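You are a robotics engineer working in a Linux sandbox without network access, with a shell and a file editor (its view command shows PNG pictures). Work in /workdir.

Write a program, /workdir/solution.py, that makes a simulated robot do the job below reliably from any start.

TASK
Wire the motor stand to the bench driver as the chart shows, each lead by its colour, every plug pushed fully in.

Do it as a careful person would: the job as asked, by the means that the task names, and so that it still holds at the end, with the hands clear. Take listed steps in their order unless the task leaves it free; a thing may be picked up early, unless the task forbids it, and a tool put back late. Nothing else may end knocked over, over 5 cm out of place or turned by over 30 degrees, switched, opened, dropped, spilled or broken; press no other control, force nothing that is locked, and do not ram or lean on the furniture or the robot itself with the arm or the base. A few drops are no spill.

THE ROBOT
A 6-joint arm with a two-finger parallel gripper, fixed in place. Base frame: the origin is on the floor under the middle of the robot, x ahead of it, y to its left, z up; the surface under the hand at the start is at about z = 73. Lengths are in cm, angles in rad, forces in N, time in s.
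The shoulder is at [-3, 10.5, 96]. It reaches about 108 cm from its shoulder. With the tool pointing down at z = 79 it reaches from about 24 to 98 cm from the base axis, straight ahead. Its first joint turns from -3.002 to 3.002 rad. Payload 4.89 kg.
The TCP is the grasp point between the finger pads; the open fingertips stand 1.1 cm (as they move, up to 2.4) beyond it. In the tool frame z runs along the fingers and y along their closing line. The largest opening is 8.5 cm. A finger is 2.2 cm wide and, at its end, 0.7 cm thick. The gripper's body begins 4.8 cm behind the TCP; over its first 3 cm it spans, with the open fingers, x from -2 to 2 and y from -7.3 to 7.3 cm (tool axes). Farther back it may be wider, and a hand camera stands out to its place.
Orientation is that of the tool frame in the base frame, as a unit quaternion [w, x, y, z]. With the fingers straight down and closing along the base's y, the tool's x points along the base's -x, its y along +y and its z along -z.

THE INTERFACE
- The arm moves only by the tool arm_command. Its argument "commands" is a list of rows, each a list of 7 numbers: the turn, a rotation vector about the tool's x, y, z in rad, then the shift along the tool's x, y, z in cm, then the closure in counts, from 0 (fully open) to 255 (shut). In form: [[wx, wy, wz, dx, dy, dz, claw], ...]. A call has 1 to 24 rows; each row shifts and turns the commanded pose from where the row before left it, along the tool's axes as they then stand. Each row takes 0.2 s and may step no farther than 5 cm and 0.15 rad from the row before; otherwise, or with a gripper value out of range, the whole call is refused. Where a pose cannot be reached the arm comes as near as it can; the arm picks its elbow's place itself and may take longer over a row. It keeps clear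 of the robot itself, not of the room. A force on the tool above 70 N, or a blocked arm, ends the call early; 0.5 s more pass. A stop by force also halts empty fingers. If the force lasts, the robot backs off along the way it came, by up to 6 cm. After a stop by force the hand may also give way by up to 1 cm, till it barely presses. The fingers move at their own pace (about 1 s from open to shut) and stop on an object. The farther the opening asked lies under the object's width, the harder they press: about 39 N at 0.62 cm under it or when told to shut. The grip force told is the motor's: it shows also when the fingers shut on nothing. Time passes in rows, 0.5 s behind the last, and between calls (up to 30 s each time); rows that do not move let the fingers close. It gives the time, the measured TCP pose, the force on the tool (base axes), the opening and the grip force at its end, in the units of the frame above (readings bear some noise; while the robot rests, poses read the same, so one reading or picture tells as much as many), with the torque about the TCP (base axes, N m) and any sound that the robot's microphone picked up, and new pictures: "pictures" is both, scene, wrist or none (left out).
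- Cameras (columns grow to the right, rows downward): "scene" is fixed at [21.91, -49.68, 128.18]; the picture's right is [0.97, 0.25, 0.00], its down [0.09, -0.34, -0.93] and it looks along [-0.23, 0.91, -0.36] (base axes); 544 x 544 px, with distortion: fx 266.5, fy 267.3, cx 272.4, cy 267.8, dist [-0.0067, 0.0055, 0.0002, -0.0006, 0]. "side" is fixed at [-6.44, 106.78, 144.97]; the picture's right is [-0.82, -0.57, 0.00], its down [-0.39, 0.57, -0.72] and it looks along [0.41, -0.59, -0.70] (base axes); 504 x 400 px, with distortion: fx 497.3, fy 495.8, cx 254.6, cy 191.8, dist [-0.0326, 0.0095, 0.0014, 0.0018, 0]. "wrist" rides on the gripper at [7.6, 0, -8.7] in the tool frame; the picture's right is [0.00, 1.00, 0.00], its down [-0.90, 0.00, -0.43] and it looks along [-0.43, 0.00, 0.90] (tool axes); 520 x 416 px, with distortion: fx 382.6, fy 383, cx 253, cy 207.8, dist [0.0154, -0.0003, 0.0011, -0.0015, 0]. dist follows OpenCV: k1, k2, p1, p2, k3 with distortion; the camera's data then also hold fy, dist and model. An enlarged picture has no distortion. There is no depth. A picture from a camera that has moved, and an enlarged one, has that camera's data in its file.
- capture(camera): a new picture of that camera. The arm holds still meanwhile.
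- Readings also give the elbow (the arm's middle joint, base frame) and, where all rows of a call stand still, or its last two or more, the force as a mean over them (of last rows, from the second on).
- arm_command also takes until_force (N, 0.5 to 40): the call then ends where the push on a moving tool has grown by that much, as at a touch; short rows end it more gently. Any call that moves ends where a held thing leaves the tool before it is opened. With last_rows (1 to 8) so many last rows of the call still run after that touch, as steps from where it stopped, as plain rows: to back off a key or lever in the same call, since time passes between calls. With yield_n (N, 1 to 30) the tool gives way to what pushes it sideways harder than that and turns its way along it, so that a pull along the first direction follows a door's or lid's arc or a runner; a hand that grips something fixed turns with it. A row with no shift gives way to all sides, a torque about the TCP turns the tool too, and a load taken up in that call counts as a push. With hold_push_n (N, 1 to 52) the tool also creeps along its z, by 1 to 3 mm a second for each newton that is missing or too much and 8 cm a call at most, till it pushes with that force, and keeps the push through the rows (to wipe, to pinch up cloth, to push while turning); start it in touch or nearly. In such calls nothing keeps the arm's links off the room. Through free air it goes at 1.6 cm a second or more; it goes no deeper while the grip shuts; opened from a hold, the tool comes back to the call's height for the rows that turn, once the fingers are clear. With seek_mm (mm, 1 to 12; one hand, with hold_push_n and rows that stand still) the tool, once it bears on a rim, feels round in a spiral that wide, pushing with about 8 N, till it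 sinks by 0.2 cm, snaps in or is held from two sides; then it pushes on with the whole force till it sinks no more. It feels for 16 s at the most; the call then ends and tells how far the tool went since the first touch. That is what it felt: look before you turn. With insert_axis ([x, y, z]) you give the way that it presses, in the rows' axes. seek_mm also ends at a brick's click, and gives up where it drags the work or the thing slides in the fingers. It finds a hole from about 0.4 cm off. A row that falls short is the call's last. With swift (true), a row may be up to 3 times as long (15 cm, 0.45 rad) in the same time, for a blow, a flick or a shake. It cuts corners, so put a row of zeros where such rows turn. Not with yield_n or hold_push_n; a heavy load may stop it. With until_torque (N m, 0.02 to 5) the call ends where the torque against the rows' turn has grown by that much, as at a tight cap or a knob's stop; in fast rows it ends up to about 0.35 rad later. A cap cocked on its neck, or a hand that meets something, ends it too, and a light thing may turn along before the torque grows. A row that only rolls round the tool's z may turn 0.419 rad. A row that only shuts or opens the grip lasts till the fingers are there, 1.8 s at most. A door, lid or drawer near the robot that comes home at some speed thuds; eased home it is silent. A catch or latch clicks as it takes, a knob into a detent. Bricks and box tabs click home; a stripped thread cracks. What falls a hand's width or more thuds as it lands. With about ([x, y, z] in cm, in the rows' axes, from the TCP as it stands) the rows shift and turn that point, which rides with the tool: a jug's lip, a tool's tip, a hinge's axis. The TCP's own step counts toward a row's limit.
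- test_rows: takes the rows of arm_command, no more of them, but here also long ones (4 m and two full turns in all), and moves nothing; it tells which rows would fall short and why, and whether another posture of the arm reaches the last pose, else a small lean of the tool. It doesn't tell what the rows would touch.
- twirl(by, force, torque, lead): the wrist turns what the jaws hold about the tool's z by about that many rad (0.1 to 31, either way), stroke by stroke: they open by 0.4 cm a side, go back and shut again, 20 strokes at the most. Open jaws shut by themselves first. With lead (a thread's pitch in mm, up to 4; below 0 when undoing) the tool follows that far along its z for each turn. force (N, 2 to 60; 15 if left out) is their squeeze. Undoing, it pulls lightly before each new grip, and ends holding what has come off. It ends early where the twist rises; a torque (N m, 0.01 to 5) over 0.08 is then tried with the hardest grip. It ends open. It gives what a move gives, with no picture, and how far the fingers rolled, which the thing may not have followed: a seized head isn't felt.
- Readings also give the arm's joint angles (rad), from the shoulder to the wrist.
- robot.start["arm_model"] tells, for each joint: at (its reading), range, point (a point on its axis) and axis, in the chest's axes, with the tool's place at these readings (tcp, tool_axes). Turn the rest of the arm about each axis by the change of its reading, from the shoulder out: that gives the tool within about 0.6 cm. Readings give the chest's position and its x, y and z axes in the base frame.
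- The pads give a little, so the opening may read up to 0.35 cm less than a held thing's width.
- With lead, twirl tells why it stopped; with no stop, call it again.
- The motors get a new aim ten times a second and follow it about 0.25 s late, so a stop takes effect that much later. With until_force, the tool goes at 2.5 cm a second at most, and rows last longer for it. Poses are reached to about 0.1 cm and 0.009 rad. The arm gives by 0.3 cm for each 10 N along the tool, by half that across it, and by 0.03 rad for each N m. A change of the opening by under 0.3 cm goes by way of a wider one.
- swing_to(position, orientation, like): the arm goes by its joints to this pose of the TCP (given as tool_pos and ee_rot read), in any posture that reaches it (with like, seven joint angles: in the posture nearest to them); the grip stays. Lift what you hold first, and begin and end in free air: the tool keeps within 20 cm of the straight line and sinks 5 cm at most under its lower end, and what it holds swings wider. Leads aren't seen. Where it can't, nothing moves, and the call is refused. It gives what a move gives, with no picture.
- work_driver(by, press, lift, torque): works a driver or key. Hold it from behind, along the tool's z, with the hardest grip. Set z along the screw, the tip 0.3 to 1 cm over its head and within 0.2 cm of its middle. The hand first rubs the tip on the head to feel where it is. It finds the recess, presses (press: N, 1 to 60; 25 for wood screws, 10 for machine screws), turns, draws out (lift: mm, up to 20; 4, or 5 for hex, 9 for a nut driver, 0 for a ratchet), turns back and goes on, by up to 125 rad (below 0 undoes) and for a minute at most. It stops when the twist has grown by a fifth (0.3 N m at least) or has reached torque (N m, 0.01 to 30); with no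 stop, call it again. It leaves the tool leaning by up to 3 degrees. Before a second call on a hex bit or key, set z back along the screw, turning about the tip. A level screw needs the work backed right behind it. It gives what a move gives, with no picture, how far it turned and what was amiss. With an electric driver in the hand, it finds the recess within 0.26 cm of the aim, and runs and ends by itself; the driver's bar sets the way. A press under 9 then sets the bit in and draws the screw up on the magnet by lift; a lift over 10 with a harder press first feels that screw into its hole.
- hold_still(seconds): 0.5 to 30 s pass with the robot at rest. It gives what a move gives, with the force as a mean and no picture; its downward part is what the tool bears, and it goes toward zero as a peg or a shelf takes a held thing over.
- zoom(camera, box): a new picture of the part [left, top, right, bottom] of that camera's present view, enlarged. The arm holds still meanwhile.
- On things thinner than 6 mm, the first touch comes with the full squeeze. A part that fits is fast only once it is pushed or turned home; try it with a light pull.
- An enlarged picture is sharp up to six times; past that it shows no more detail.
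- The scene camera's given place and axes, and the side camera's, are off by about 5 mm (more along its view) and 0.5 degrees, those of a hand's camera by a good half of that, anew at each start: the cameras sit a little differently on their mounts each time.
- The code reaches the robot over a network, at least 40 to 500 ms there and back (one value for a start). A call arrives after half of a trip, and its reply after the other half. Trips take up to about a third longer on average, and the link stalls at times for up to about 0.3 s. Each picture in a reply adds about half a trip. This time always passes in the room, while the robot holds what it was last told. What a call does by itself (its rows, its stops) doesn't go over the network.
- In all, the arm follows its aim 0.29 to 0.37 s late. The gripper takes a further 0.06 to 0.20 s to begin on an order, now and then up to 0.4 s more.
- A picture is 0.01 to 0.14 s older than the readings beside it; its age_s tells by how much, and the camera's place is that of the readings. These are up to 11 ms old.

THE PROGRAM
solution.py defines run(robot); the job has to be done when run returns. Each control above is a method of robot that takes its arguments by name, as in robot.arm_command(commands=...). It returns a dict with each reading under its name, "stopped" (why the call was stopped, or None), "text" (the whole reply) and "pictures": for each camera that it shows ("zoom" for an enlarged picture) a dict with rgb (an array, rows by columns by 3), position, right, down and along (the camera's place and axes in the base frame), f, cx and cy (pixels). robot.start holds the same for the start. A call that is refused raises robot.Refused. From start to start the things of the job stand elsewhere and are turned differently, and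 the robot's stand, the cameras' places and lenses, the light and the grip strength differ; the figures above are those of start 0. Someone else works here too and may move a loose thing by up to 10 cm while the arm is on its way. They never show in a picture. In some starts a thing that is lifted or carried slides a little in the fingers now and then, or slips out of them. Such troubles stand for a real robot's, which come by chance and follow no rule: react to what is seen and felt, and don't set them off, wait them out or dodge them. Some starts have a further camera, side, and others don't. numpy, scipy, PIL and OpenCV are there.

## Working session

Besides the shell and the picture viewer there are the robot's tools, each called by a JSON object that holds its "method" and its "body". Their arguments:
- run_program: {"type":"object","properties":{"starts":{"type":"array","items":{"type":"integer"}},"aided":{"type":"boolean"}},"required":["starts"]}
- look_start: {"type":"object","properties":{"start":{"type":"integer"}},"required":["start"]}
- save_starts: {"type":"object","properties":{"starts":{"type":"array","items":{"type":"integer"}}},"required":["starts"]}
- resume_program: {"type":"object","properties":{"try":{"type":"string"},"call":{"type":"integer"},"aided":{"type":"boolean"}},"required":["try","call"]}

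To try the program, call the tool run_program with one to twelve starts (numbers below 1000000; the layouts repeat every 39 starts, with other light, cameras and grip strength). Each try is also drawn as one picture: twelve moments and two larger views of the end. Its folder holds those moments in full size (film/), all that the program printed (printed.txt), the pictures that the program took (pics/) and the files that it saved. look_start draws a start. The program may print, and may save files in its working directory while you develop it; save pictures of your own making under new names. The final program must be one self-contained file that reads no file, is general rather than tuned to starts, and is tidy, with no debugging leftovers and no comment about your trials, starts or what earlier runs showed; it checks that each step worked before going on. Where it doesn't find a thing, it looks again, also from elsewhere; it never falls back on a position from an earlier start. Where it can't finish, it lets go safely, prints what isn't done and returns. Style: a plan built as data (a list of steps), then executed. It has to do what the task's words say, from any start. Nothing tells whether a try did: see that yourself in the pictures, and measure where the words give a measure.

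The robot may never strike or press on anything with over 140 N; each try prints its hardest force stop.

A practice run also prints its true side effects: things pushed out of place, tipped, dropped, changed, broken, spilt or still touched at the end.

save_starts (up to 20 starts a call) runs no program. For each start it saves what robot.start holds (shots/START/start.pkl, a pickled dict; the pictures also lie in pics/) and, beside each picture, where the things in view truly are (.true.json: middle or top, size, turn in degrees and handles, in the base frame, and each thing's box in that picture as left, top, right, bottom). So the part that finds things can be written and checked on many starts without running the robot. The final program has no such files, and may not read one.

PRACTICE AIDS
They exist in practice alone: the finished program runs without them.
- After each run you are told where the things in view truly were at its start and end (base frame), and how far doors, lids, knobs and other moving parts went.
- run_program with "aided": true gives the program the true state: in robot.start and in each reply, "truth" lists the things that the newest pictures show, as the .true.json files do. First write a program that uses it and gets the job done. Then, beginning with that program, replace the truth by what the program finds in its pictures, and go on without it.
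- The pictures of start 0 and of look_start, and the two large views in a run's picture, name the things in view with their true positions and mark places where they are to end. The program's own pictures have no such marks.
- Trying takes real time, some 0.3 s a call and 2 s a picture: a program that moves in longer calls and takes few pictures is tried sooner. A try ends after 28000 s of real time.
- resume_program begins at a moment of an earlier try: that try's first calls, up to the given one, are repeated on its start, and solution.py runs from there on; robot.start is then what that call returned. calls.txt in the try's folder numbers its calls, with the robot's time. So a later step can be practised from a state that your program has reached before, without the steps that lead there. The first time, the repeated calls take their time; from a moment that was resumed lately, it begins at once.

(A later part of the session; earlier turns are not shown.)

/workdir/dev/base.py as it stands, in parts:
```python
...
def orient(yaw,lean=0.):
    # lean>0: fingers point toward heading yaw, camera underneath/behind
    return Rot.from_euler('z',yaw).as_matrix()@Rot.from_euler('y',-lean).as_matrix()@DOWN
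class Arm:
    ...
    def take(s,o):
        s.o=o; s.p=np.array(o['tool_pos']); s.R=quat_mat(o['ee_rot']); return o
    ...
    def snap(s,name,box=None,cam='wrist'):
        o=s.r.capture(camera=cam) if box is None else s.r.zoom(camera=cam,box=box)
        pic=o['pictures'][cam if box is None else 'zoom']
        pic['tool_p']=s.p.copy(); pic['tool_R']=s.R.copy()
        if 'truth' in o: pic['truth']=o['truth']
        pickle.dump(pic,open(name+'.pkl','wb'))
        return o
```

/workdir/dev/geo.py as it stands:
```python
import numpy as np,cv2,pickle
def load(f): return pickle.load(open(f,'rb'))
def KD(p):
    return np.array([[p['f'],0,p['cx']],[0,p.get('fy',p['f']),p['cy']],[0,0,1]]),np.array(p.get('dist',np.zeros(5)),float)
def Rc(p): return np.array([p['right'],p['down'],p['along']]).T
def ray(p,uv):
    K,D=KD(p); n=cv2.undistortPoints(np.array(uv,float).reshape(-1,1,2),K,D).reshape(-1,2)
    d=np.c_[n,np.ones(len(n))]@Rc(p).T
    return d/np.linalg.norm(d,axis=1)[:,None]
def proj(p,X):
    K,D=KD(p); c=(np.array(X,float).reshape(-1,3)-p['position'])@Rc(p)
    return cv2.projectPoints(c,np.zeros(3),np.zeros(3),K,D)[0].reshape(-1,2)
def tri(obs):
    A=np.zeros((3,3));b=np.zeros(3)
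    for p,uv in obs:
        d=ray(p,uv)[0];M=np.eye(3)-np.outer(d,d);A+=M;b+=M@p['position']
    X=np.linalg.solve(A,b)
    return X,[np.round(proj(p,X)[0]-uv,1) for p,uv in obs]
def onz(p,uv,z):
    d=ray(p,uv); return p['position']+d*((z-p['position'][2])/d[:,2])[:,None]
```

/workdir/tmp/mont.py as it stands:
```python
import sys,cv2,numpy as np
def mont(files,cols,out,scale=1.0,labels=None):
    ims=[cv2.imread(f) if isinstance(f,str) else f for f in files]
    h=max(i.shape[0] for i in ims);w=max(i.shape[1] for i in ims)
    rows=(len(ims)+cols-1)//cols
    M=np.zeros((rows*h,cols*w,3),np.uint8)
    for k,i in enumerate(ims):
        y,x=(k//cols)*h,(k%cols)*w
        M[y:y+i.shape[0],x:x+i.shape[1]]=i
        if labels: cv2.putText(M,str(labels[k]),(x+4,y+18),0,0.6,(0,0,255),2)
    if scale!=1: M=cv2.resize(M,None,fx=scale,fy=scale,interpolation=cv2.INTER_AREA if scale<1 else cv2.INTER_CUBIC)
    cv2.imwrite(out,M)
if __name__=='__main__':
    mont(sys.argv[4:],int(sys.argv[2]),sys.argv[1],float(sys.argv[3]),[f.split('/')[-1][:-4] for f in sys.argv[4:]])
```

View /workdir/tmp/m1.png

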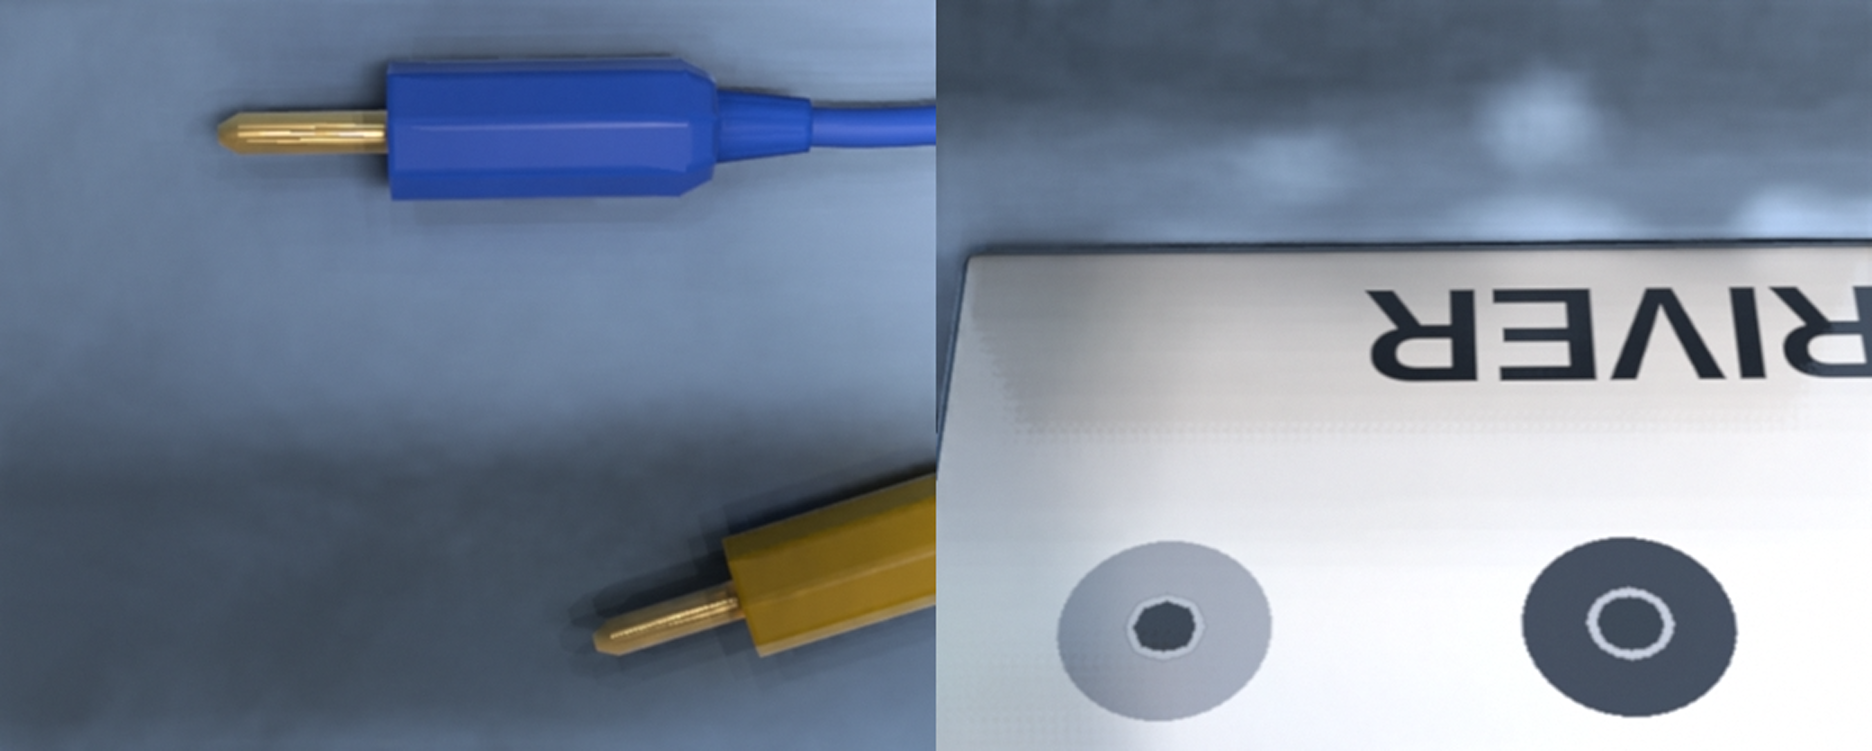

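```bash
cd /workdir; cat dev/base.py - > solution.py <<'E'
def run(robot):
    a=Arm(robot)
    cp,cR=a.p.copy(),a.R.copy()
    def show(tag): print(tag,'err',np.round(a.p-cp,3),np.round(Rot.from_matrix(a.R@cR.T).as_rotvec(),4),a.o['clock'],a.o['wrist_force'])
    def mv(p,R,still=1):
        nonlocal cp,cR
        p=np.array(p,float)
        rows=a.rows(cp,cR,p,R); cp,cR=p,R
        a.take(robot.arm_command(commands=rows)); show('moved')
        for i in range(still):
            a.take(robot.arm_command(commands=[[0,0,0,0,0,0,0]]*2)); show('  still')
    mv([36,55,100],orient(0,0),3)
    mv([38,47,88],orient(0.3,0.2),3)
    mv([40,47,82],orient(0,0),3)
    for d in [(0.05,0,0),(0.05,0,0),(0.05,0,0),(-0.05,0,0),(-0.05,0,0),(-0.05,0,0),(0,0.05,0),(0,0.05,0),(0,-0.05,0),(0,-0.05,0),(0,0,0.05),(0,0,0.05),(0,0,-0.05),(0,0,-0.05),(0.5,0,0),(0.5,0,0),(-.5,0,0)]:
        print(d); mv(cp+d,cR,1)
    print(a.o['text'])
    print(robot.hold_still(seconds=1)['text'])
    k=0
    for (p,yaw,lean) in [([38,56,90],0,15),([38,50,88],25,20),([38,62,88],-25,20),([39,47,80],0,0),([39,66,80],0,0),([39,47,82],0,30),([39,66,82],0,30),([40,56,84],50,10),([40,56,84],-50,10),([36,56,100],0,30)]:
        mv(p,orient(np.radians(yaw),np.radians(lean)),1)
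        a.snap(f'v{k}'); k+=1
        pic=pickle.load(open(f'v{k-1}.pkl','rb')); print('cam',np.round(a.R.T@(pic['position']-a.p),3))
E
```

```text
(no output)
```

{"method": "run_program", "body": {"starts": [0]}}

```text
start 0: the program ran to its end; ended at 82 s after 77 calls; force stops 0; side effects: none; picture: runs/005_start0/film.png
truly, at the start (base frame, cm): green lead middle [30.3, 62.0, 73.5]; green plug middle [28.8, 81.4, 73.6], turned -167.0 degrees; green plug middle [33.9, 43.1, 73.6], turned 25.0 degrees; grey lead middle [38.6, 53.2, 73.3]; grey plug middle [36.6, 72.8, 73.6], turned -22.0 degrees; grey plug middle [40.6, 33.6, 73.6], turned -112.0 degrees; yellow lead middle [29.1, 54.3, 73.3]; yellow plug middle [30.0, 73.6, 73.8], turned -167.0 degrees; yellow plug middle [30.1, 35.3, 73.6], turned 19.0 degrees; blue lead middle [25.1, 51.6, 73.3]; blue plug middle [25.0, 71.4, 73.6], turned -31.0 degrees; blue plug middle [25.3, 31.8, 73.6], turned -97.0 degrees; dead battery middle [37.1, 14.0, 74.4], turned -82.0 degrees; wiring chart middle [63.6, 55.4, 86.3], turned -90.0 degrees
truly, at the end (base frame, cm): green lead middle [30.3, 62.0, 73.5]; green plug middle [28.8, 81.4, 73.6], turned -167.0 degrees; green plug middle [33.9, 43.1, 73.6], turned 25.0 degrees; grey lead middle [38.6, 53.2, 73.3]; grey plug middle [36.6, 72.8, 73.6], turned -22.0 degrees; grey plug middle [40.6, 33.6, 73.6], turned -112.0 degrees; yellow lead middle [29.1, 54.3, 73.3]; yellow plug middle [30.0, 73.6, 73.8], turned -167.0 degrees; yellow plug middle [30.1, 35.3, 73.6], turned 19.0 degrees; blue lead middle [25.1, 51.6, 73.3]; blue plug middle [25.0, 71.4, 73.6], turned -31.0 degrees; blue plug middle [25.3, 31.8, 73.6], turned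 -97.0 degrees; wiring chart middle [63.6, 55.4, 86.3], turned -90.0 degrees
truly, parts that move: brown spares box right lid wing turns from 90 (shut) to 0 (open) degrees: 0 at the start, 0 to 0 on the way, 0 at the end; brown spares box right back ear turns from 90 (shut) to 0 (open) degrees: 0 at the start, 0 to 0 on the way, 0 at the end
 0.01]
width: 8.54
finger_force: 0.1
joint angles: [0.705, 0.468, 0.0, 1.892, 2.356, 1.571, 0.705]
elbow: [20.21, 12.86, 133.67]
joints allow a turn about the tool's z of: [2.269, -3.665]
chest position: [0.01, -0.02, 95.99]
chest axes: [[1.0, 0.0, 0.0], [0.0, 1.0, 0.0], [0.0, 0.0, 1.0]]
clock: 50.6
tool_pos: [40.54, 46.97, 81.92]
ee_rot: [-0.001, 0.0, 1.0, 0.0]
wrist_force: [0.8, 0.4, -0.6]
mean force: [0.24, -0.09, 0.19]
torque: [0.0, 0.02, -0.02]
width: 8.54
finger_force: 0.0
joint angles: [0.705, 0.468, 0.0, 1.892, 2.356, 1.571, 0.705]
elbow: [20.21, 12.86, 133.67]
chest position: [0.01, -0.02, 95.99]
chest axes: [[1.0, 0.0, 0.0], [0.0, 1.0, 0.0], [0.0, 0.0, 1.0]]
moved err [ 0.05 -0.09  0.23] [ 0.0022  0.0032 -0.0017] 51.9 [0.1, -0.6, 0.1]
  still err [ 0.05 -0.09  0.23] [ 0.0022  0.0032 -0.0017] 53.1 [0.0, 0.8, 0.0]
cam [ 7.684 -0.032 -8.57 ]
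moved err [-0.04  0.01  0.23] [0.0017 0.0057 0.0002] 54.7 [-0.2, -0.2, -0.3]
  still err [-0.03  0.02  0.23] [ 0.0002  0.0033 -0.0003] 55.8 [0.4, -0.5, 0.0]
cam [ 7.699 -0.03  -8.623]
moved err [-0.04 -0.04 -0.03] [-0.0007 -0.0009 -0.0019] 58.0 [0.1, 0.9, 0.4]
  still err [-0.04 -0.04 -0.01] [-0.0011 -0.0009 -0.    ] 59.1 [-0.8, 0.3, -0.4]
cam [ 7.666 -0.071 -8.603]
moved err [-0.06  0.08  0.02] [0.002 0.    0.002] 60.7 [0.6, 0.1, -0.3]
  still err [ 0.03  0.13 -0.01] [0.    0.002 0.002] 61.8 [0.1, -0.3, 0.6]
cam [ 7.667 -0.065 -8.615]
moved err [0.11 0.02 0.11] [-0.002  0.002  0.002] 63.8 [0.7, 0.6, -1.1]
  still err [0.11 0.   0.13] [0.    0.002 0.002] 64.9 [0.4, -0.7, 0.5]
cam [ 7.667 -0.055 -8.605]
moved err [ 0.13 -0.01  0.09] [ 0.001   0.0016 -0.0039] 66.7 [-0.8, -0.5, 0.2]
  still err [0.14 0.01 0.1 ] [-0.0014 -0.0003 -0.0024] 67.8 [0.1, -1.2, 0.5]
cam [ 7.673 -0.042 -8.648]
moved err [-0.05 -0.06  0.29] [-0.0053 -0.0003 -0.0035] 69.6 [-0.7, 1.0, 0.5]
  still err [ 0.02 -0.04  0.31] [-0.0014 -0.0003 -0.0024] 70.7 [0.0, 0.9, 0.1]
cam [ 7.711 -0.042 -8.601]
moved err [-0.09 -0.11  0.08] [ 0.0027 -0.0055  0.0023] 72.9 [0.3, -0.3, -0.9]
  still err [-0.09 -0.11  0.07] [ 0.002  -0.0035 -0.0003] 74.0 [0.3, -0.8, -0.2]
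cam [ 7.682  0.016 -8.588]
moved err [ 0.08 -0.11  0.04] [ 0.0016  0.0035 -0.0045] 77.4 [-0.3, -0.5, -0.7]
  still err [ 0.08 -0.1   0.04] [ 0.0024  0.0055 -0.0019] 78.6 [-0.2, -0.3, 0.3]
cam [ 7.602 -0.038 -8.613]
moved err [-0.06 -0.03  0.01] [ 0.0005 -0.0028 -0.0019] 80.8 [0.1, -0.2, 0.0]
  still err [-0.03 -0.04  0.06] [ 0.001  -0.0028 -0.0039] 81.9 [0.0, 0.8, -0.6]
cam [ 7.69  -0.049 -8.62 ]
```

```bash
cd /workdir; cat runs/$(ls runs | tail -1)/printed.txt
```

```text
moved err [0.09 0.17 0.06] [-0.004  0.     0.002] 1.6 [0.4, -0.2, 0.3]
  still err [0.11 0.15 0.09] [0.    0.    0.002] 2.7 [0.8, 1.1, 0.0]
  still err [0.11 0.15 0.09] [0.    0.    0.002] 3.8 [-0.4, -0.9, -0.1]
  still err [0.11 0.15 0.09] [0.    0.    0.002] 4.9 [0.1, -0.3, -0.4]
moved err [0.13 0.13 0.18] [ 0.0068 -0.0015 -0.0028] 6.4 [0.7, -0.3, 2.0]
  still err [0.1  0.14 0.16] [ 0.0048 -0.0018 -0.003 ] 7.5 [0.9, 0.1, 0.0]
  still err [0.1  0.14 0.16] [ 0.0048 -0.0018 -0.003 ] 8.7 [-0.4, 0.4, -0.4]
  still err [0.1  0.14 0.16] [ 0.0048 -0.0018 -0.003 ] 9.8 [0.2, 0.2, -0.7]
moved err [0.08 0.01 0.05] [-0.002  0.004  0.   ] 11.1 [-0.5, 0.1, 0.4]
  still err [0.08 0.01 0.06] [0.    0.002 0.   ] 12.2 [0.1, -0.2, 0.1]
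  still err [0.08 0.01 0.06] [0.    0.002 0.   ] 13.3 [-0.1, 0.4, 0.2]
  still err [0.08 0.01 0.06] [0.    0.002 0.   ] 14.4 [-0.4, -0.3, -0.6]
(0.05, 0, 0)
moved err [0.03 0.01 0.06] [0.    0.002 0.   ] 15.4 [0.3, 0.6, -0.7]
  still err [0.03 0.01 0.06] [0.    0.002 0.   ] 16.5 [-0.6, -0.1, -0.2]
(0.05, 0, 0)
moved err [0.12 0.04 0.06] [0.    0.002 0.   ] 17.4 [0.4, -0.1, 0.5]
  still err [0.11 0.04 0.06] [0.    0.002 0.   ] 18.5 [-0.1, -0.5, -0.7]
(0.05, 0, 0)
moved err [ 0.05 -0.06 -0.04] [0.    0.002 0.   ] 19.4 [0.1, 0.1, 0.4]
  still err [ 0.05 -0.05 -0.02] [0.    0.002 0.   ] 20.6 [0.0, -0.2, -0.5]
(-0.05, 0, 0)
moved err [0.07 0.05 0.  ] [0.    0.002 0.   ] 21.5 [0.0, 0.6, -0.6]
  still err [0.07 0.05 0.  ] [0.    0.002 0.   ] 22.6 [0.9, -0.6, -0.1]
(-0.05, 0, 0)
moved err [ 0.03  0.03 -0.01] [0.    0.002 0.   ] 23.5 [-0.4, -0.1, 0.0]
  still err [ 0.03  0.04 -0.01] [0.    0.002 0.   ] 24.6 [-1.1, -0.1, -0.2]
(-0.05, 0, 0)
moved err [ 0.08  0.03 -0.01] [0.    0.002 0.   ] 25.5 [0.4, 0.5, -0.3]
  still err [ 0.08  0.03 -0.01] [0.    0.002 0.   ] 26.7 [-0.1, 0.3, -0.1]
(0, 0.05, 0)
moved err [ 0.08 -0.01 -0.01] [0.    0.002 0.   ] 27.6 [-1.0, -0.3, -0.5]
  still err [ 0.08 -0.02 -0.01] [0.    0.002 0.   ] 28.7 [0.0, -0.3, 0.0]
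(0, 0.05, 0)
moved err [ 0.08 -0.06 -0.01] [0.    0.002 0.   ] 29.6 [0.0, 0.9, 0.3]
  still err [ 0.08 -0.06 -0.01] [0.    0.002 0.   ] 30.7 [-0.9, 0.1, -0.7]
(0, -0.05, 0)
moved err [ 0.08 -0.01 -0.01] [0.    0.002 0.   ] 31.6 [0.2, -0.8, 0.6]
  still err [ 0.08 -0.01 -0.01] [0.    0.002 0.   ] 32.8 [-0.8, 0.2, 0.0]
(0, -0.05, 0)
moved err [ 0.11 -0.05  0.  ] [0.    0.002 0.   ] 33.7 [-0.2, 1.3, -0.1]
  still err [ 0.12 -0.05  0.  ] [0.    0.002 0.   ] 34.8 [0.2, 0.0, 0.3]
(0, 0, 0.05)
moved err [ 0.12 -0.05 -0.05] [0.    0.002 0.   ] 35.7 [-0.2, 0.1, -0.3]
  still err [ 0.12 -0.05 -0.05] [0.    0.002 0.   ] 36.8 [-0.1, -0.2, 0.4]
(0, 0, 0.05)
moved err [ 0.09  0.05 -0.01] [0.    0.002 0.   ] 37.7 [0.1, 0.5, 0.2]
  still err [0.09 0.05 0.  ] [0.    0.002 0.   ] 38.9 [0.3, 0.2, 0.2]
(0, 0, -0.05)
moved err [ 0.11  0.01 -0.06] [0.    0.002 0.   ] 39.8 [0.3, -0.6, -0.3]
  still err [ 0.11  0.01 -0.05] [0.    0.002 0.   ] 40.9 [0.1, 0.1, 0.6]
(0, 0, -0.05)
moved err [ 0.09  0.03 -0.1 ] [0.    0.002 0.   ] 41.8 [0.3, -0.4, -0.3]
  still err [ 0.09  0.03 -0.09] [0.    0.002 0.   ] 42.9 [-0.4, 0.6, 0.1]
(0.5, 0, 0)
moved err [ 0.1  -0.01 -0.07] [0.    0.002 0.   ] 43.9 [0.0, 0.1, -0.3]
  still err [ 0.08  0.   -0.05] [0.    0.002 0.   ] 45.0 [0.4, 0.3, -0.2]
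(0.5, 0, 0)
moved err [-0.01  0.01 -0.07] [0.    0.002 0.   ] 45.9 [-0.6, 0.3, -1.1]
  still err [ 0.    0.01 -0.07] [0.    0.002 0.   ] 47.0 [0.3, -0.2, 0.3]
(-0.5, 0, 0)
moved err [ 0.05 -0.03 -0.08] [0.    0.002 0.   ] 47.9 [0.2, -0.2, 0.4]
  still err [ 0.04 -0.03 -0.08] [0.    0.002 0.   ] 49.0 [-0.2, -0.2, -0.1]
clock: 49.0
tool_pos: [40.54, 46.97, 81.92]
ee_rot: [-0.001, 0.0, 1.0, 0.0]
wrist_force: [-0.2, -0.2, -0.1]
mean force: [-0.36, -0.24, -0.35]
torque: [0.0, 0.01, 0.01]
width: 8.54
finger_force: 0.1
joint angles: [0.705, 0.468, 0.0, 1.892, 2.356, 1.571, 0.705]
elbow: [20.21, 12.86, 133.67]
joints allow a turn about the tool's z of: [2.269, -3.665]
chest position: [0.01, -0.02, 95.99]
chest axes: [[1.0, 0.0, 0.0], [0.0, 1.0, 0.0], [0.0, 0.0, 1.0]]
clock: 50.6
tool_pos: [40.54, 46.97, 81.92]
ee_rot: [-0.001, 0.0, 1.0, 0.0]
wrist_force: [0.8, 0.4, -0.6]
mean force: [0.24, -0.09, 0.19]
torque: [0.0, 0.02, -0.02]
width: 8.54
finger_force: 0.0
joint angles: [0.705, 0.468, 0.0, 1.892, 2.356, 1.571, 0.705]
elbow: [20.21, 12.86, 133.67]
chest position: [0.01, -0.02, 95.99]
chest axes: [[1.0, 0.0, 0.0], [0.0, 1.0, 0.0], [0.0, 0.0, 1.0]]
moved err [ 0.05 -0.09  0.23] [ 0.0022  0.0032 -0.0017] 51.9 [0.1, -0.6, 0.1]
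  still err [ 0.05 -0.09  0.23] [ 0.0022  0.0032 -0.0017] 53.1 [0.0, 0.8, 0.0]
cam [ 7.684 -0.032 -8.57 ]
moved err [-0.04  0.01  0.23] [0.0017 0.0057 0.0002] 54.7 [-0.2, -0.2, -0.3]
  still err [-0.03  0.02  0.23] [ 0.0002  0.0033 -0.0003] 55.8 [0.4, -0.5, 0.0]
cam [ 7.699 -0.03  -8.623]
moved err [-0.04 -0.04 -0.03] [-0.0007 -0.0009 -0.0019] 58.0 [0.1, 0.9, 0.4]
  still err [-0.04 -0.04 -0.01] [-0.0011 -0.0009 -0.    ] 59.1 [-0.8, 0.3, -0.4]
cam [ 7.666 -0.071 -8.603]
moved err [-0.06  0.08  0.02] [0.002 0.    0.002] 60.7 [0.6, 0.1, -0.3]
  still err [ 0.03  0.13 -0.01] [0.    0.002 0.002] 61.8 [0.1, -0.3, 0.6]
cam [ 7.667 -0.065 -8.615]
moved err [0.11 0.02 0.11] [-0.002  0.002  0.002] 63.8 [0.7, 0.6, -1.1]
  still err [0.11 0.   0.13] [0.    0.002 0.002] 64.9 [0.4, -0.7, 0.5]
cam [ 7.667 -0.055 -8.605]
moved err [ 0.13 -0.01  0.09] [ 0.001   0.0016 -0.0039] 66.7 [-0.8, -0.5, 0.2]
  still err [0.14 0.01 0.1 ] [-0.0014 -0.0003 -0.0024] 67.8 [0.1, -1.2, 0.5]
cam [ 7.673 -0.042 -8.648]
moved err [-0.05 -0.06  0.29] [-0.0053 -0.0003 -0.0035] 69.6 [-0.7, 1.0, 0.5]
  still err [ 0.02 -0.04  0.31] [-0.0014 -0.0003 -0.0024] 70.7 [0.0, 0.9, 0.1]
cam [ 7.711 -0.042 -8.601]
moved err [-0.09 -0.11  0.08] [ 0.0027 -0.0055  0.0023] 72.9 [0.3, -0.3, -0.9]
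  still err [-0.09 -0.11  0.07] [ 0.002  -0.0035 -0.0003] 74.0 [0.3, -0.8, -0.2]
cam [ 7.682  0.016 -8.588]
moved err [ 0.08 -0.11  0.04] [ 0.0016  0.0035 -0.0045] 77.4 [-0.3, -0.5, -0.7]
  still err [ 0.08 -0.1   0.04] [ 0.0024  0.0055 -0.0019] 78.6 [-0.2, -0.3, 0.3]
cam [ 7.602 -0.038 -8.613]
moved err [-0.06 -0.03  0.01] [ 0.0005 -0.0028 -0.0019] 80.8 [0.1, -0.2, 0.0]
  still err [-0.03 -0.04  0.06] [ 0.001  -0.0028 -0.0039] 81.9 [0.0, 0.8, -0.6]
cam [ 7.69  -0.049 -8.62 ]
```

```bash
cd /workdir/dev; cat > t1.py <<'E'
from geo import *
from scipy.optimize import least_squares
from scipy.spatial.transform import Rotation as Rot
np.set_printoptions(precision=3,suppress=True,linewidth=150)
r='../runs/005_start0/'
V=[load(r+f'v{k}.pkl') for k in range(10)]
S=np.array([[44.7,42.3+3.5*i,76.6] for i in range(4)]+[[45,60+3.5*i,76.5] for i in range(5)])
grey=[0,0,0,1,1,0,0,0,1]
res=0.025
def templ(g):
    a=np.arange(-42,43)*res; rr=np.hypot(*np.meshgrid(a,a))
    st=lambda r0: np.clip((rr-r0)/0.05+0.5,0,1)
    t=0.1+st(0.21)*0.7+st(0.29)*((0.6 if g else 0.1)-0.8)+st(0.8)*(1-(0.6 if g else 0.1))
    return t.astype(np.float32)
obs=[];tiles=[]
for k,p in enumerate(V):
    G=cv2.cvtColor(p['rgb'],cv2.COLOR_RGB2GRAY).astype(np.float32)
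    row=[]
    for i,s in enumerate(S):
        a=np.arange(-80,81)*res; u,v=np.meshgrid(a,a)
        X=s+u[...,None]*np.array([0,-1,0])+v[...,None]*np.array([0,0,-1])
        uv=proj(p,X).reshape(161,161,2).astype(np.float32)
        I=cv2.remap(G,uv[...,0],uv[...,1],cv2.INTER_CUBIC)
        M=cv2.matchTemplate(I,templ(grey[i]),cv2.TM_CCOEFF_NORMED)
        _,mx,_,(x,y)=cv2.minMaxLoc(M)
        I=np.clip(I,0,255).astype(np.uint8)
        if mx>0.8 and 0<x<76 and 0<y<76:
            dx=0.5*(M[y,x-1]-M[y,x+1])/(M[y,x-1]-2*mx+M[y,x+1]);dy=0.5*(M[y-1,x]-M[y+1,x])/(M[y-1,x]-2*mx+M[y+1,x])
            c=s+np.array([0,-(x+dx-38)*res,-(y+dy-38)*res])
            obs.append((k,i,proj(p,c)[0]))
            cv2.circle(I,(x+42,y+42),32,255,1)
        cv2.putText(I,f'{mx:.2f}',(2,14),0,0.5,255,1)
        row.append(I)
    tiles.append(np.hstack(row))
cv2.imwrite('../tmp/m1.png',cv2.resize(np.vstack(tiles),None,fx=.7,fy=.7,interpolation=cv2.INTER_AREA))
def cam(p,q,mode):
    p=dict(p); R=Rc(p)
    if mode==2:
        R0=V[0]['tool_R'].T@Rc(V[0]); t0=np.array([7.67,-0.04,-8.6])
        R=p['tool_R']@R0; p['position']=p['tool_p']+p['tool_R']@t0
    p['position']=p['position']+R@q[:3]; R=R@Rot.from_rotvec(q[3:6]).as_matrix()
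    p['right'],p['down'],p['along']=R.T
    if mode==1: p['f']*=1+q[6]; p['fy']*=1+q[6]
    return p
for mode in (0,1,2):
    def f(x):
        C=[cam(p,x[:7],mode) for p in V]; P=x[7:].reshape(-1,3)
        return np.r_[np.concatenate([proj(C[k],P[i])[0]-uv for k,i,uv in obs]),x[6]*1e-3]
    x0=np.r_[np.zeros(7),S.ravel()]
    s=least_squares(f,x0,loss='soft_l1',f_scale=0.5)
    print('mode',mode,s.x[:7],'rms',np.sqrt(np.mean(s.fun**2)));P=s.x[7:].reshape(-1,3)
    if mode<2: print(P,np.linalg.norm(np.diff(P,axis=0),axis=1))
    e=s.fun[:-1].reshape(-1,2)
    for k in range(10):
        m=[j for j,o in enumerate(obs) if o[0]==k]
        if m and mode==0: print(k,len(m),e[m].mean(0),e[m].std(0))
E
python3 t1.py
```

```text
mode 0 [-0.101  0.04  -0.34  -0.003 -0.     0.005  0.   ] rms 0.2443669280951745
[[44.521 42.189 76.894]
 [44.523 45.684 76.886]
 [44.522 49.191 76.888]
 [44.526 52.682 76.871]
 [44.535 59.95  76.857]
 [44.526 63.445 76.878]
 [44.524 66.95  76.874]
 [44.518 70.448 76.881]
 [44.56  73.977 76.837]] [3.495 3.507 3.49  7.268 3.496 3.505 3.498 3.529]
0 8 [-0.353  0.388] [0.125 0.039]
1 7 [0.052 0.205] [0.133 0.148]
2 8 [0.177 0.106] [0.096 0.078]
3 3 [0.243 0.005] [0.025 0.067]
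4 3 [ 0.017 -0.255] [0.133 0.056]
5 4 [ 0.099 -0.305] [0.064 0.1  ]
6 5 [-0.014  0.182] [0.179 0.111]
7 4 [-0.155 -0.341] [0.172 0.127]
8 6 [-0.2   -0.122] [0.145 0.163]
9 9 [ 0.188 -0.158] [0.141 0.097]
mode 1 [-0.101  0.019 -0.237 -0.003 -0.     0.005 -0.005] rms 0.22824253946861667
[[44.497 42.19  76.897]
 [44.507 45.68  76.883]
 [44.512 49.187 76.879]
 [44.521 52.677 76.859]
 [44.53  59.949 76.846]
 [44.517 63.444 76.868]
 [44.502 66.949 76.874]
 [44.489 70.44  76.89 ]
 [44.523 73.961 76.846]] [3.49  3.507 3.491 7.272 3.495 3.504 3.491 3.522]
mode 2 [-0.025  0.162 -0.426 -0.003 -0.     0.005 -0.   ] rms 0.2195005275466209
```

View /workdir/tmp/m1.png

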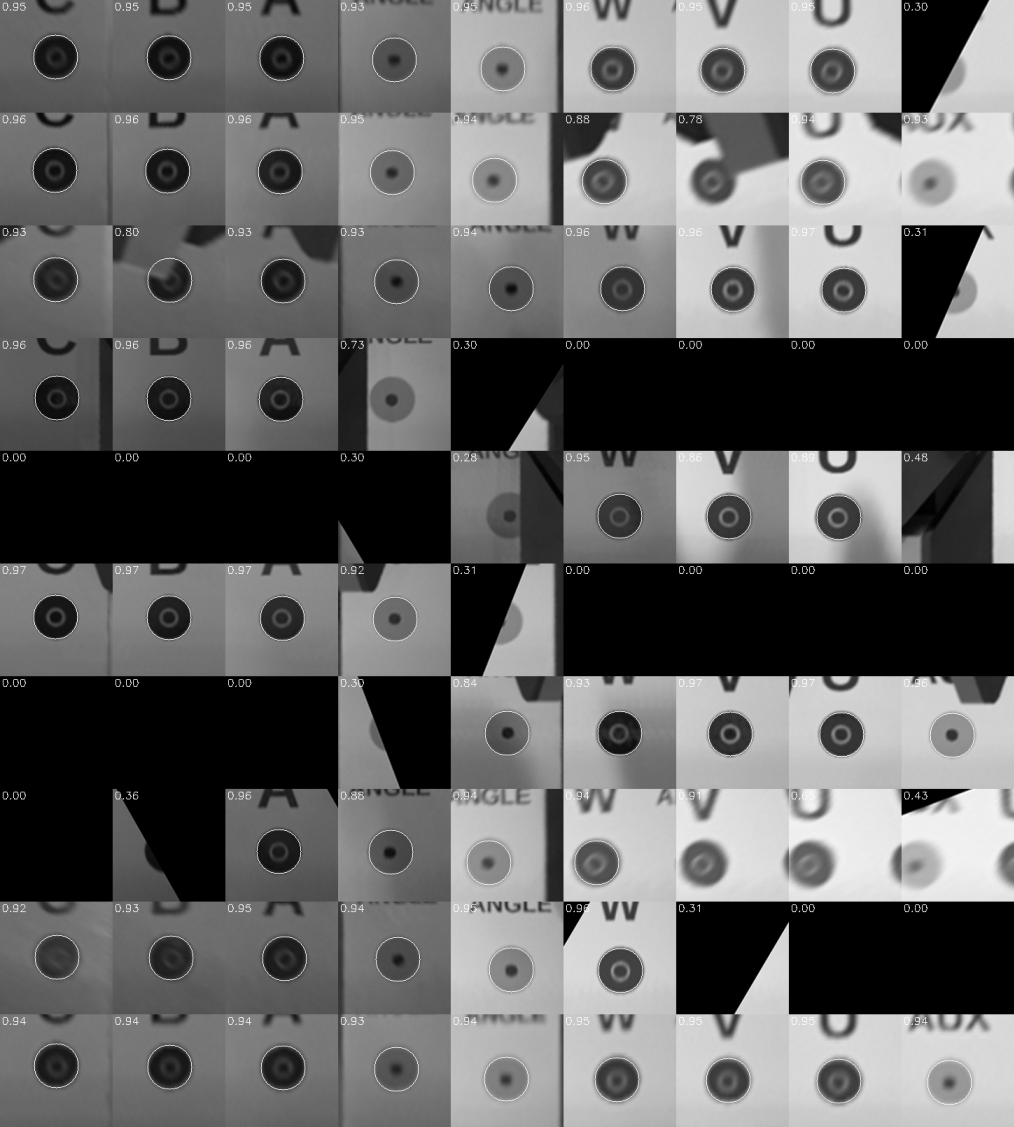

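```bash
cd /workdir; cat > dev/base.py <<'E'
import numpy as np, cv2, pickle, time
from scipy.spatial.transform import Rotation as Rot
np.set_printoptions(precision=3,suppress=True,linewidth=150)
def quat_mat(q): return Rot.from_quat([q[1],q[2],q[3],q[0]]).as_matrix()
def unit(v):
    v=np.asarray(v,float); return v/np.linalg.norm(v)
DOWN=np.diag([-1.,1,-1])
def orient(yaw,lean=0.):
    return Rot.from_euler('z',yaw).as_matrix()@Rot.from_euler('y',-lean).as_matrix()@DOWN
class Arm:
    def __init__(s,robot,claw=0):
        s.r=robot; s.claw=claw; s.take(robot.start); s.cp,s.cR=s.p.copy(),s.R.copy()
    def take(s,o):
        s.o=o; s.p=np.array(o['tool_pos']); s.R=quat_mat(o['ee_rot']); return o
    def rows(s,p0,R0,p,R,step=4.5,turn=0.14):
        w=Rot.from_matrix(R0.T@R).as_rotvec()
        n=int(max(1,np.ceil(np.linalg.norm(p-p0)/step),np.ceil(np.linalg.norm(w)/turn)))
        out=[]
        for i in range(n):
            Ri=R0@Rot.from_rotvec(w*i/n).as_matrix()
            out.append([*(w/n),*(Ri.T@(p-p0)/n),s.claw])
        return [[float(x) for x in r] for r in out]
    def go(s,p,R=None,step=4.5,still=2,**k):
        R=s.cR if R is None else R; p=np.asarray(p,float)
        rows=s.rows(s.cp,s.cR,p,R,step)+[[0,0,0,0,0,0,s.claw]]*still
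        for i in range(0,len(rows),24):
            o=s.take(s.r.arm_command(commands=rows[i:i+24],**k))
            if o['stopped']: break
        s.cp,s.cR=p,R
        extra=[l for l in o['text'].split('\n') if l.split(':')[0] not in('clock','tool_pos','ee_rot','wrist_force','torque','width','finger_force','joint angles','elbow','chest position','chest axes','mean force') and not l.startswith('joints allow')]
        print('go',np.round(p,2),'at',s.p,'rot',np.round(Rot.from_matrix(s.R@R.T).as_rotvec(),3),'F',o.get('mean force',o['wrist_force']),'T',o['torque'],'w',o['width'],o['stopped'],'t',o['clock'],extra)
        if o['stopped']: s.cp=s.p.copy()
        return o
    def grip(s,c):
        s.claw=c; o=s.take(s.r.arm_command(commands=[[0,0,0,0,0,0,c]])); print('grip',c,o['width'],o['finger_force'],o['wrist_force'],o['clock']); return o
    def snap(s,name,box=None,cam='wrist'):
        o=s.r.capture(camera=cam) if box is None else s.r.zoom(camera=cam,box=box)
        pic=o['pictures'][cam if box is None else 'zoom']
        pic['tool_p']=s.p.copy(); pic['tool_R']=s.R.copy()
        if 'truth' in o: pic['truth']=o['truth']
        pickle.dump(pic,open(name+'.pkl','wb'))
        return o
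E
cat dev/base.py - > solution.py <<'E'
def run(robot):
    a=Arm(robot)
    a.claw=180
    R=orient(-np.pi/2)
    a.go([25.3,32.8,82],R)
    a.snap('pre')
    a.go([25.3,32.8,76.3],R)
    a.snap('pre2')
    o=a.go([25.3,32.8,74.8],R,step=0.15,still=0,until_force=4); print(o['text'])
    a.go(a.cp)
    a.go(a.cp+[0,0,0.2])
    a.grip(255)
    a.snap('held0')
    a.go(a.cp+[0,0,6])
    a.snap('held1'); a.snap('held1z',[150,200,370,376]); 
    a.go([38,42.2,82],orient(0))
    a.snap('held2'); a.snap('held2z',[190,290,320,394]); 
    a.snap('s1',cam='side')
    a.go([40.4,42.2,78.75])
    a.snap('near'); a.snap('nearz',[190,290,320,394]); 
E
```

```text
(no output)
```

{"method": "run_program", "body": {"starts": [0], "aided": true}}

```text
start 0: the program ran to its end; ended at 18 s after 19 calls; force stops 0; side effects: rig blue b is still touched; picture: runs/006_start0/film.png
truly, at the start (base frame, cm): green lead middle [30.3, 62.0, 73.5]; green plug middle [28.8, 81.4, 73.6], turned -167.0 degrees; green plug middle [33.9, 43.1, 73.6], turned 25.0 degrees; grey lead middle [38.6, 53.2, 73.3]; grey plug middle [36.6, 72.8, 73.6], turned -22.0 degrees; grey plug middle [40.6, 33.6, 73.6], turned -112.0 degrees; yellow lead middle [29.1, 54.3, 73.3]; yellow plug middle [30.0, 73.6, 73.8], turned -167.0 degrees; yellow plug middle [30.1, 35.3, 73.6], turned 19.0 degrees; blue lead middle [25.1, 51.6, 73.3]; blue plug middle [25.0, 71.4, 73.6], turned -31.0 degrees; blue plug middle [25.3, 31.8, 73.6], turned -97.0 degrees; dead battery middle [37.1, 14.0, 74.4], turned -82.0 degrees; wiring chart middle [63.6, 55.4, 86.3], turned -90.0 degrees
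truly, at the end (base frame, cm): green lead middle [30.3, 62.0, 73.5]; green plug middle [28.8, 81.4, 73.6], turned -167.0 degrees; green plug middle [33.9, 43.1, 73.6], turned 25.0 degrees; grey lead middle [38.6, 53.2, 73.3]; grey plug middle [36.6, 72.8, 73.6], turned -22.0 degrees; grey plug middle [40.6, 33.6, 73.6], turned -112.0 degrees; yellow lead middle [29.1, 54.3, 73.3]; yellow plug middle [30.0, 73.6, 73.8], turned -167.0 degrees; yellow plug middle [30.1, 35.3, 73.6], turned 19.0 degrees; blue lead middle [28.4, 53.6, 74.3]; blue plug middle [25.2, 72.2, 73.6], turned -180.0 degrees; blue plug middle [41.3, 42.3, 76.9], turned -84.0 degrees; wiring chart middle [63.6, 55.4, 86.3], turned -90.0 degrees; dead battery middle [37.1, 14.0, 74.4], turned -82.0 degrees; ball robot middle [42.1, -1.0, 79.0], turned -90.0 degrees; white dome middle [42.1, -1.0, 83.6], turned -90.0 degrees
go [25.3 32.8 82. ] at [25.24 32.7  81.99] rot [-0.003 -0.    -0.003] F [0.17, 0.14, -0.19] T [0.01, 0.0, -0.02] w 2.51 None t 3.6 []
go [25.3 32.8 76.3] at [25.27 32.81 76.38] rot [-0.003 -0.    -0.003] F [0.2, 0.07, -0.33] T [0.01, 0.02, 0.03] w 2.51 None t 5.2 []
go [25.3 32.8 74.8] at [25.42 32.78 75.38] rot [-0.003 -0.    -0.003] F [-0.5, 0.4, 0.6] T [0.02, 0.01, -0.02] w 2.55 stopped in row 9: the force on the tool changed by as much as was asked; the commanded pose now lies on the row's line, as far along as the tool got t 7.5 ["stopped in row 9: the force on the tool changed by as much as was asked; the commanded pose now lies on the row's line, as far along as the tool got"]
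clock: 7.5
tool_pos: [25.42, 32.78, 75.38]
ee_rot: [0.001, 0.708, 0.706, -0.001]
wrist_force: [-0.5, 0.4, 0.6]
torque: [0.02, 0.01, -0.02]
width: 2.55
finger_force: 0.1
joint angles: [0.677, 0.302, 0.0, 2.499, 2.8, 1.573, 2.25]
elbow: [15.33, 9.09, 136.59]
joints allow a turn about the tool's z of: [0.698, -5.236]
chest position: [0.01, -0.02, 95.99]
chest axes: [[1.0, 0.0, 0.0], [0.0, 1.0, 0.0], [0.0, 0.0, 1.0]]
stopped in row 9: the force on the tool changed by as much as was asked; the commanded pose now lies on the row's line, as far along as the tool got
go [25.42 32.78 75.38] at [25.35 32.76 75.39] rot [-0.003 -0.    -0.003] F [0.24, 0.02, 0.11] T [0.04, 0.02, 0.01] w 2.52 None t 8.8 []
go [25.42 32.78 75.58] at [25.33 32.78 75.58] rot [-0.003 -0.    -0.003] F [0.01, 0.08, 0.17] T [0.0, -0.01, -0.02] w 2.52 None t 10.1 []
grip 255 1.21 38.9 [0.0, 0.0, -0.8] 11.4
go [25.42 32.78 81.58] at [25.34 32.67 81.6 ] rot [-0.003 -0.    -0.003] F [-0.41, -0.33, 0.42] T [0.01, 0.05, 0.03] w 1.21 None t 13.0 []
go [38.  42.2 82. ] at [38.01 42.2  82.04] rot [-0.002 -0.002 -0.002] F [0.26, 0.29, -0.37] T [-0.02, -0.03, 0.01] w 1.21 None t 16.7 []
go [40.4  42.2  78.75] at [40.31 42.26 78.83] rot [-0.002 -0.002 -0.002] F [0.74, 0.48, -0.22] T [0.02, 0.01, 0.02] w 1.21 None t 18.3 []
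```

```bash
cd /workdir; cat > tmp/last.sh <<'E'
#!/bin/bash
# montage of the pictures of a run: last.sh [cols] [scale] [rundir]
d=${3:-runs/$(ls /workdir/runs | tail -1)}
cd /workdir; python3 tmp/mont.py tmp/m1.png ${1:-4} ${2:-1} $(ls $d/pics/*.png | grep -v 000_)
E
chmod +x tmp/last.sh; tmp/last.sh 4 0.9
```

```text
(no output)
```

View /workdir/tmp/m1.png

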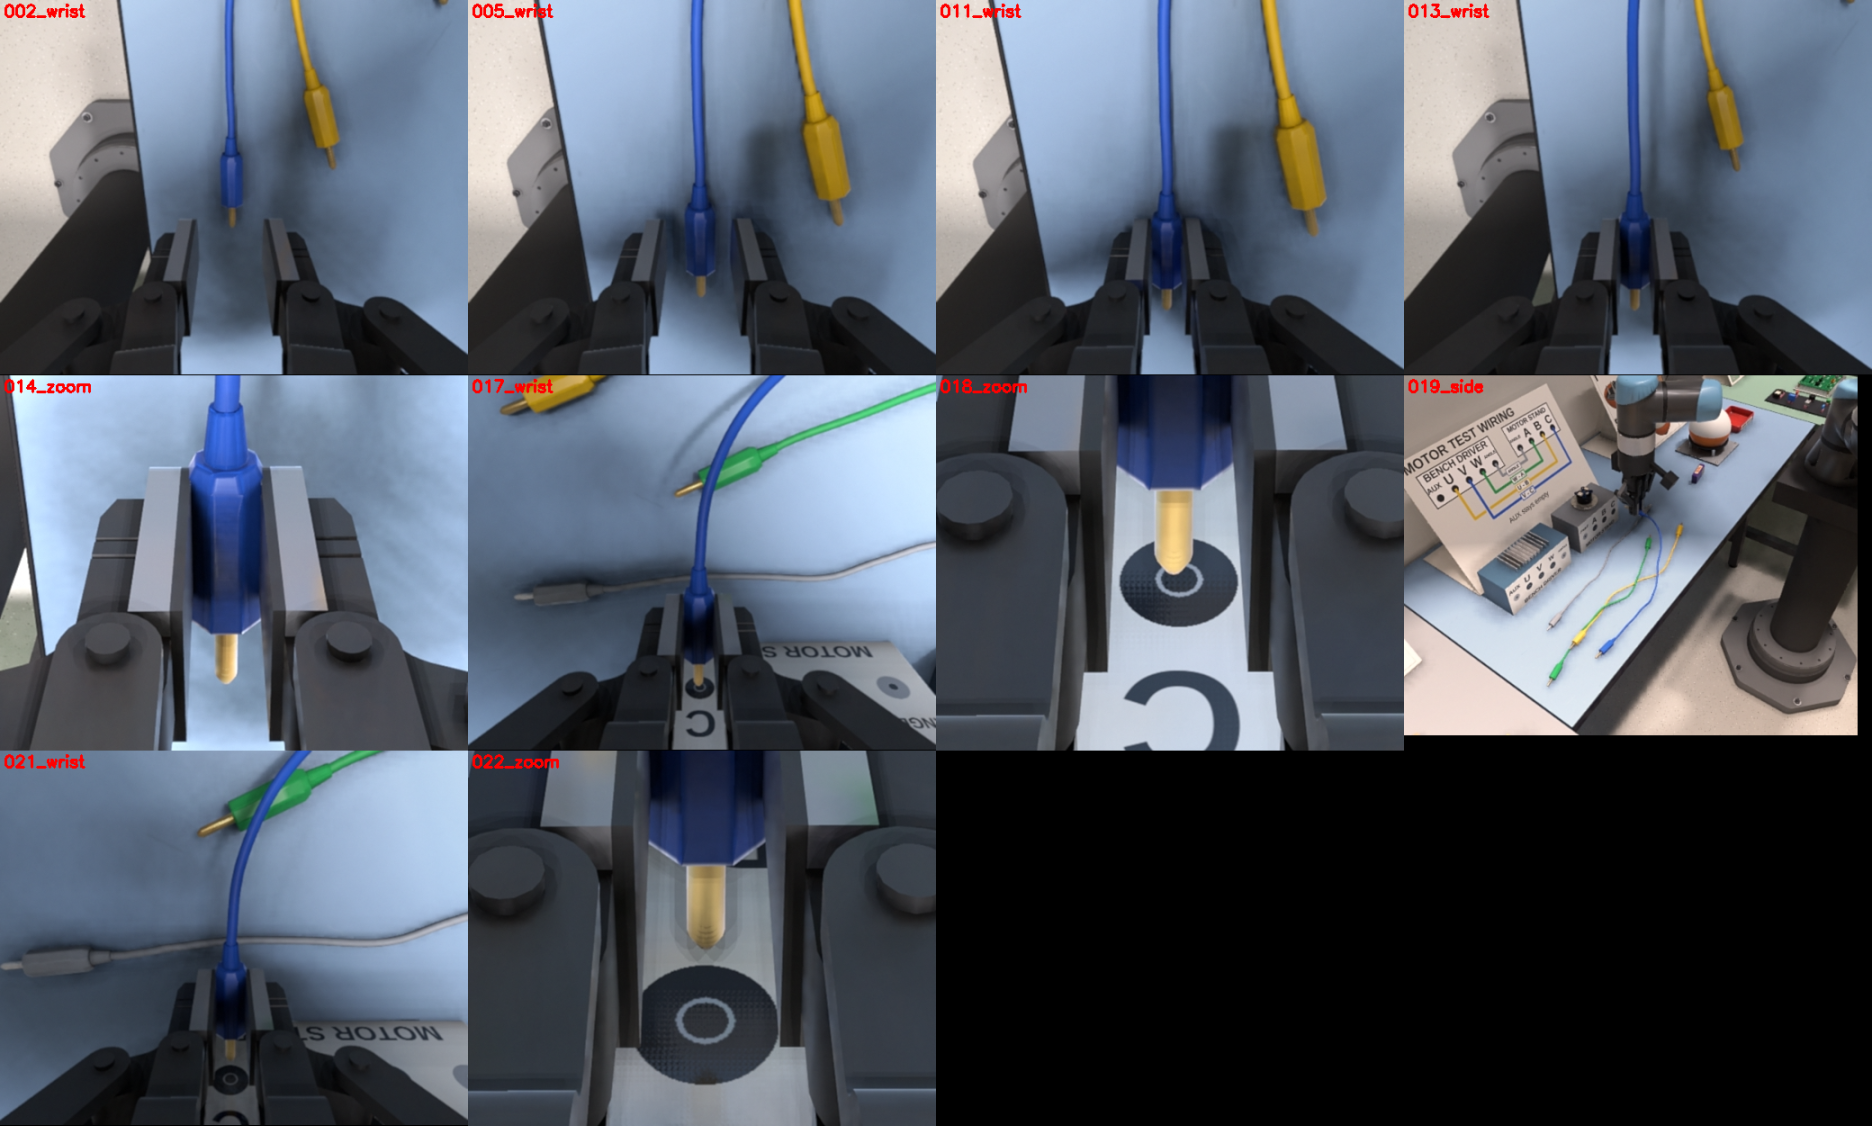

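```bash
cd /workdir; cat dev/base.py - > solution.py <<'E'
def run(robot):
    a=Arm(robot,255)
    a.cp=np.array([40.4,42.2,78.75]); a.cR=orient(0)
    def tr(n,box=None):
        o=a.snap(n,box); print('   ',[(t['centre'],t['tilt']) for t in o['truth'] if t['name']=='blue plug'])
    for i in range(16):
        o=a.go(a.cp+[0.2,0,0],still=3)
        if i in(3,6,9,12,15): tr(f'i{i}',[190,290,320,394])
        if abs(o['wrist_force'][0])>45: break
    for i in range(5):
        o=a.go(a.cp+[-0.15,0,0],still=3)
    tr('back',[190,290,320,394])
    a.grip(190)
    tr('open',[190,290,320,394])
    a.go(a.cp+[0,0,5])
    tr('up')
    a.snap('s1',[100,80,300,240],cam='side')
E
```

```text
(no output)
```

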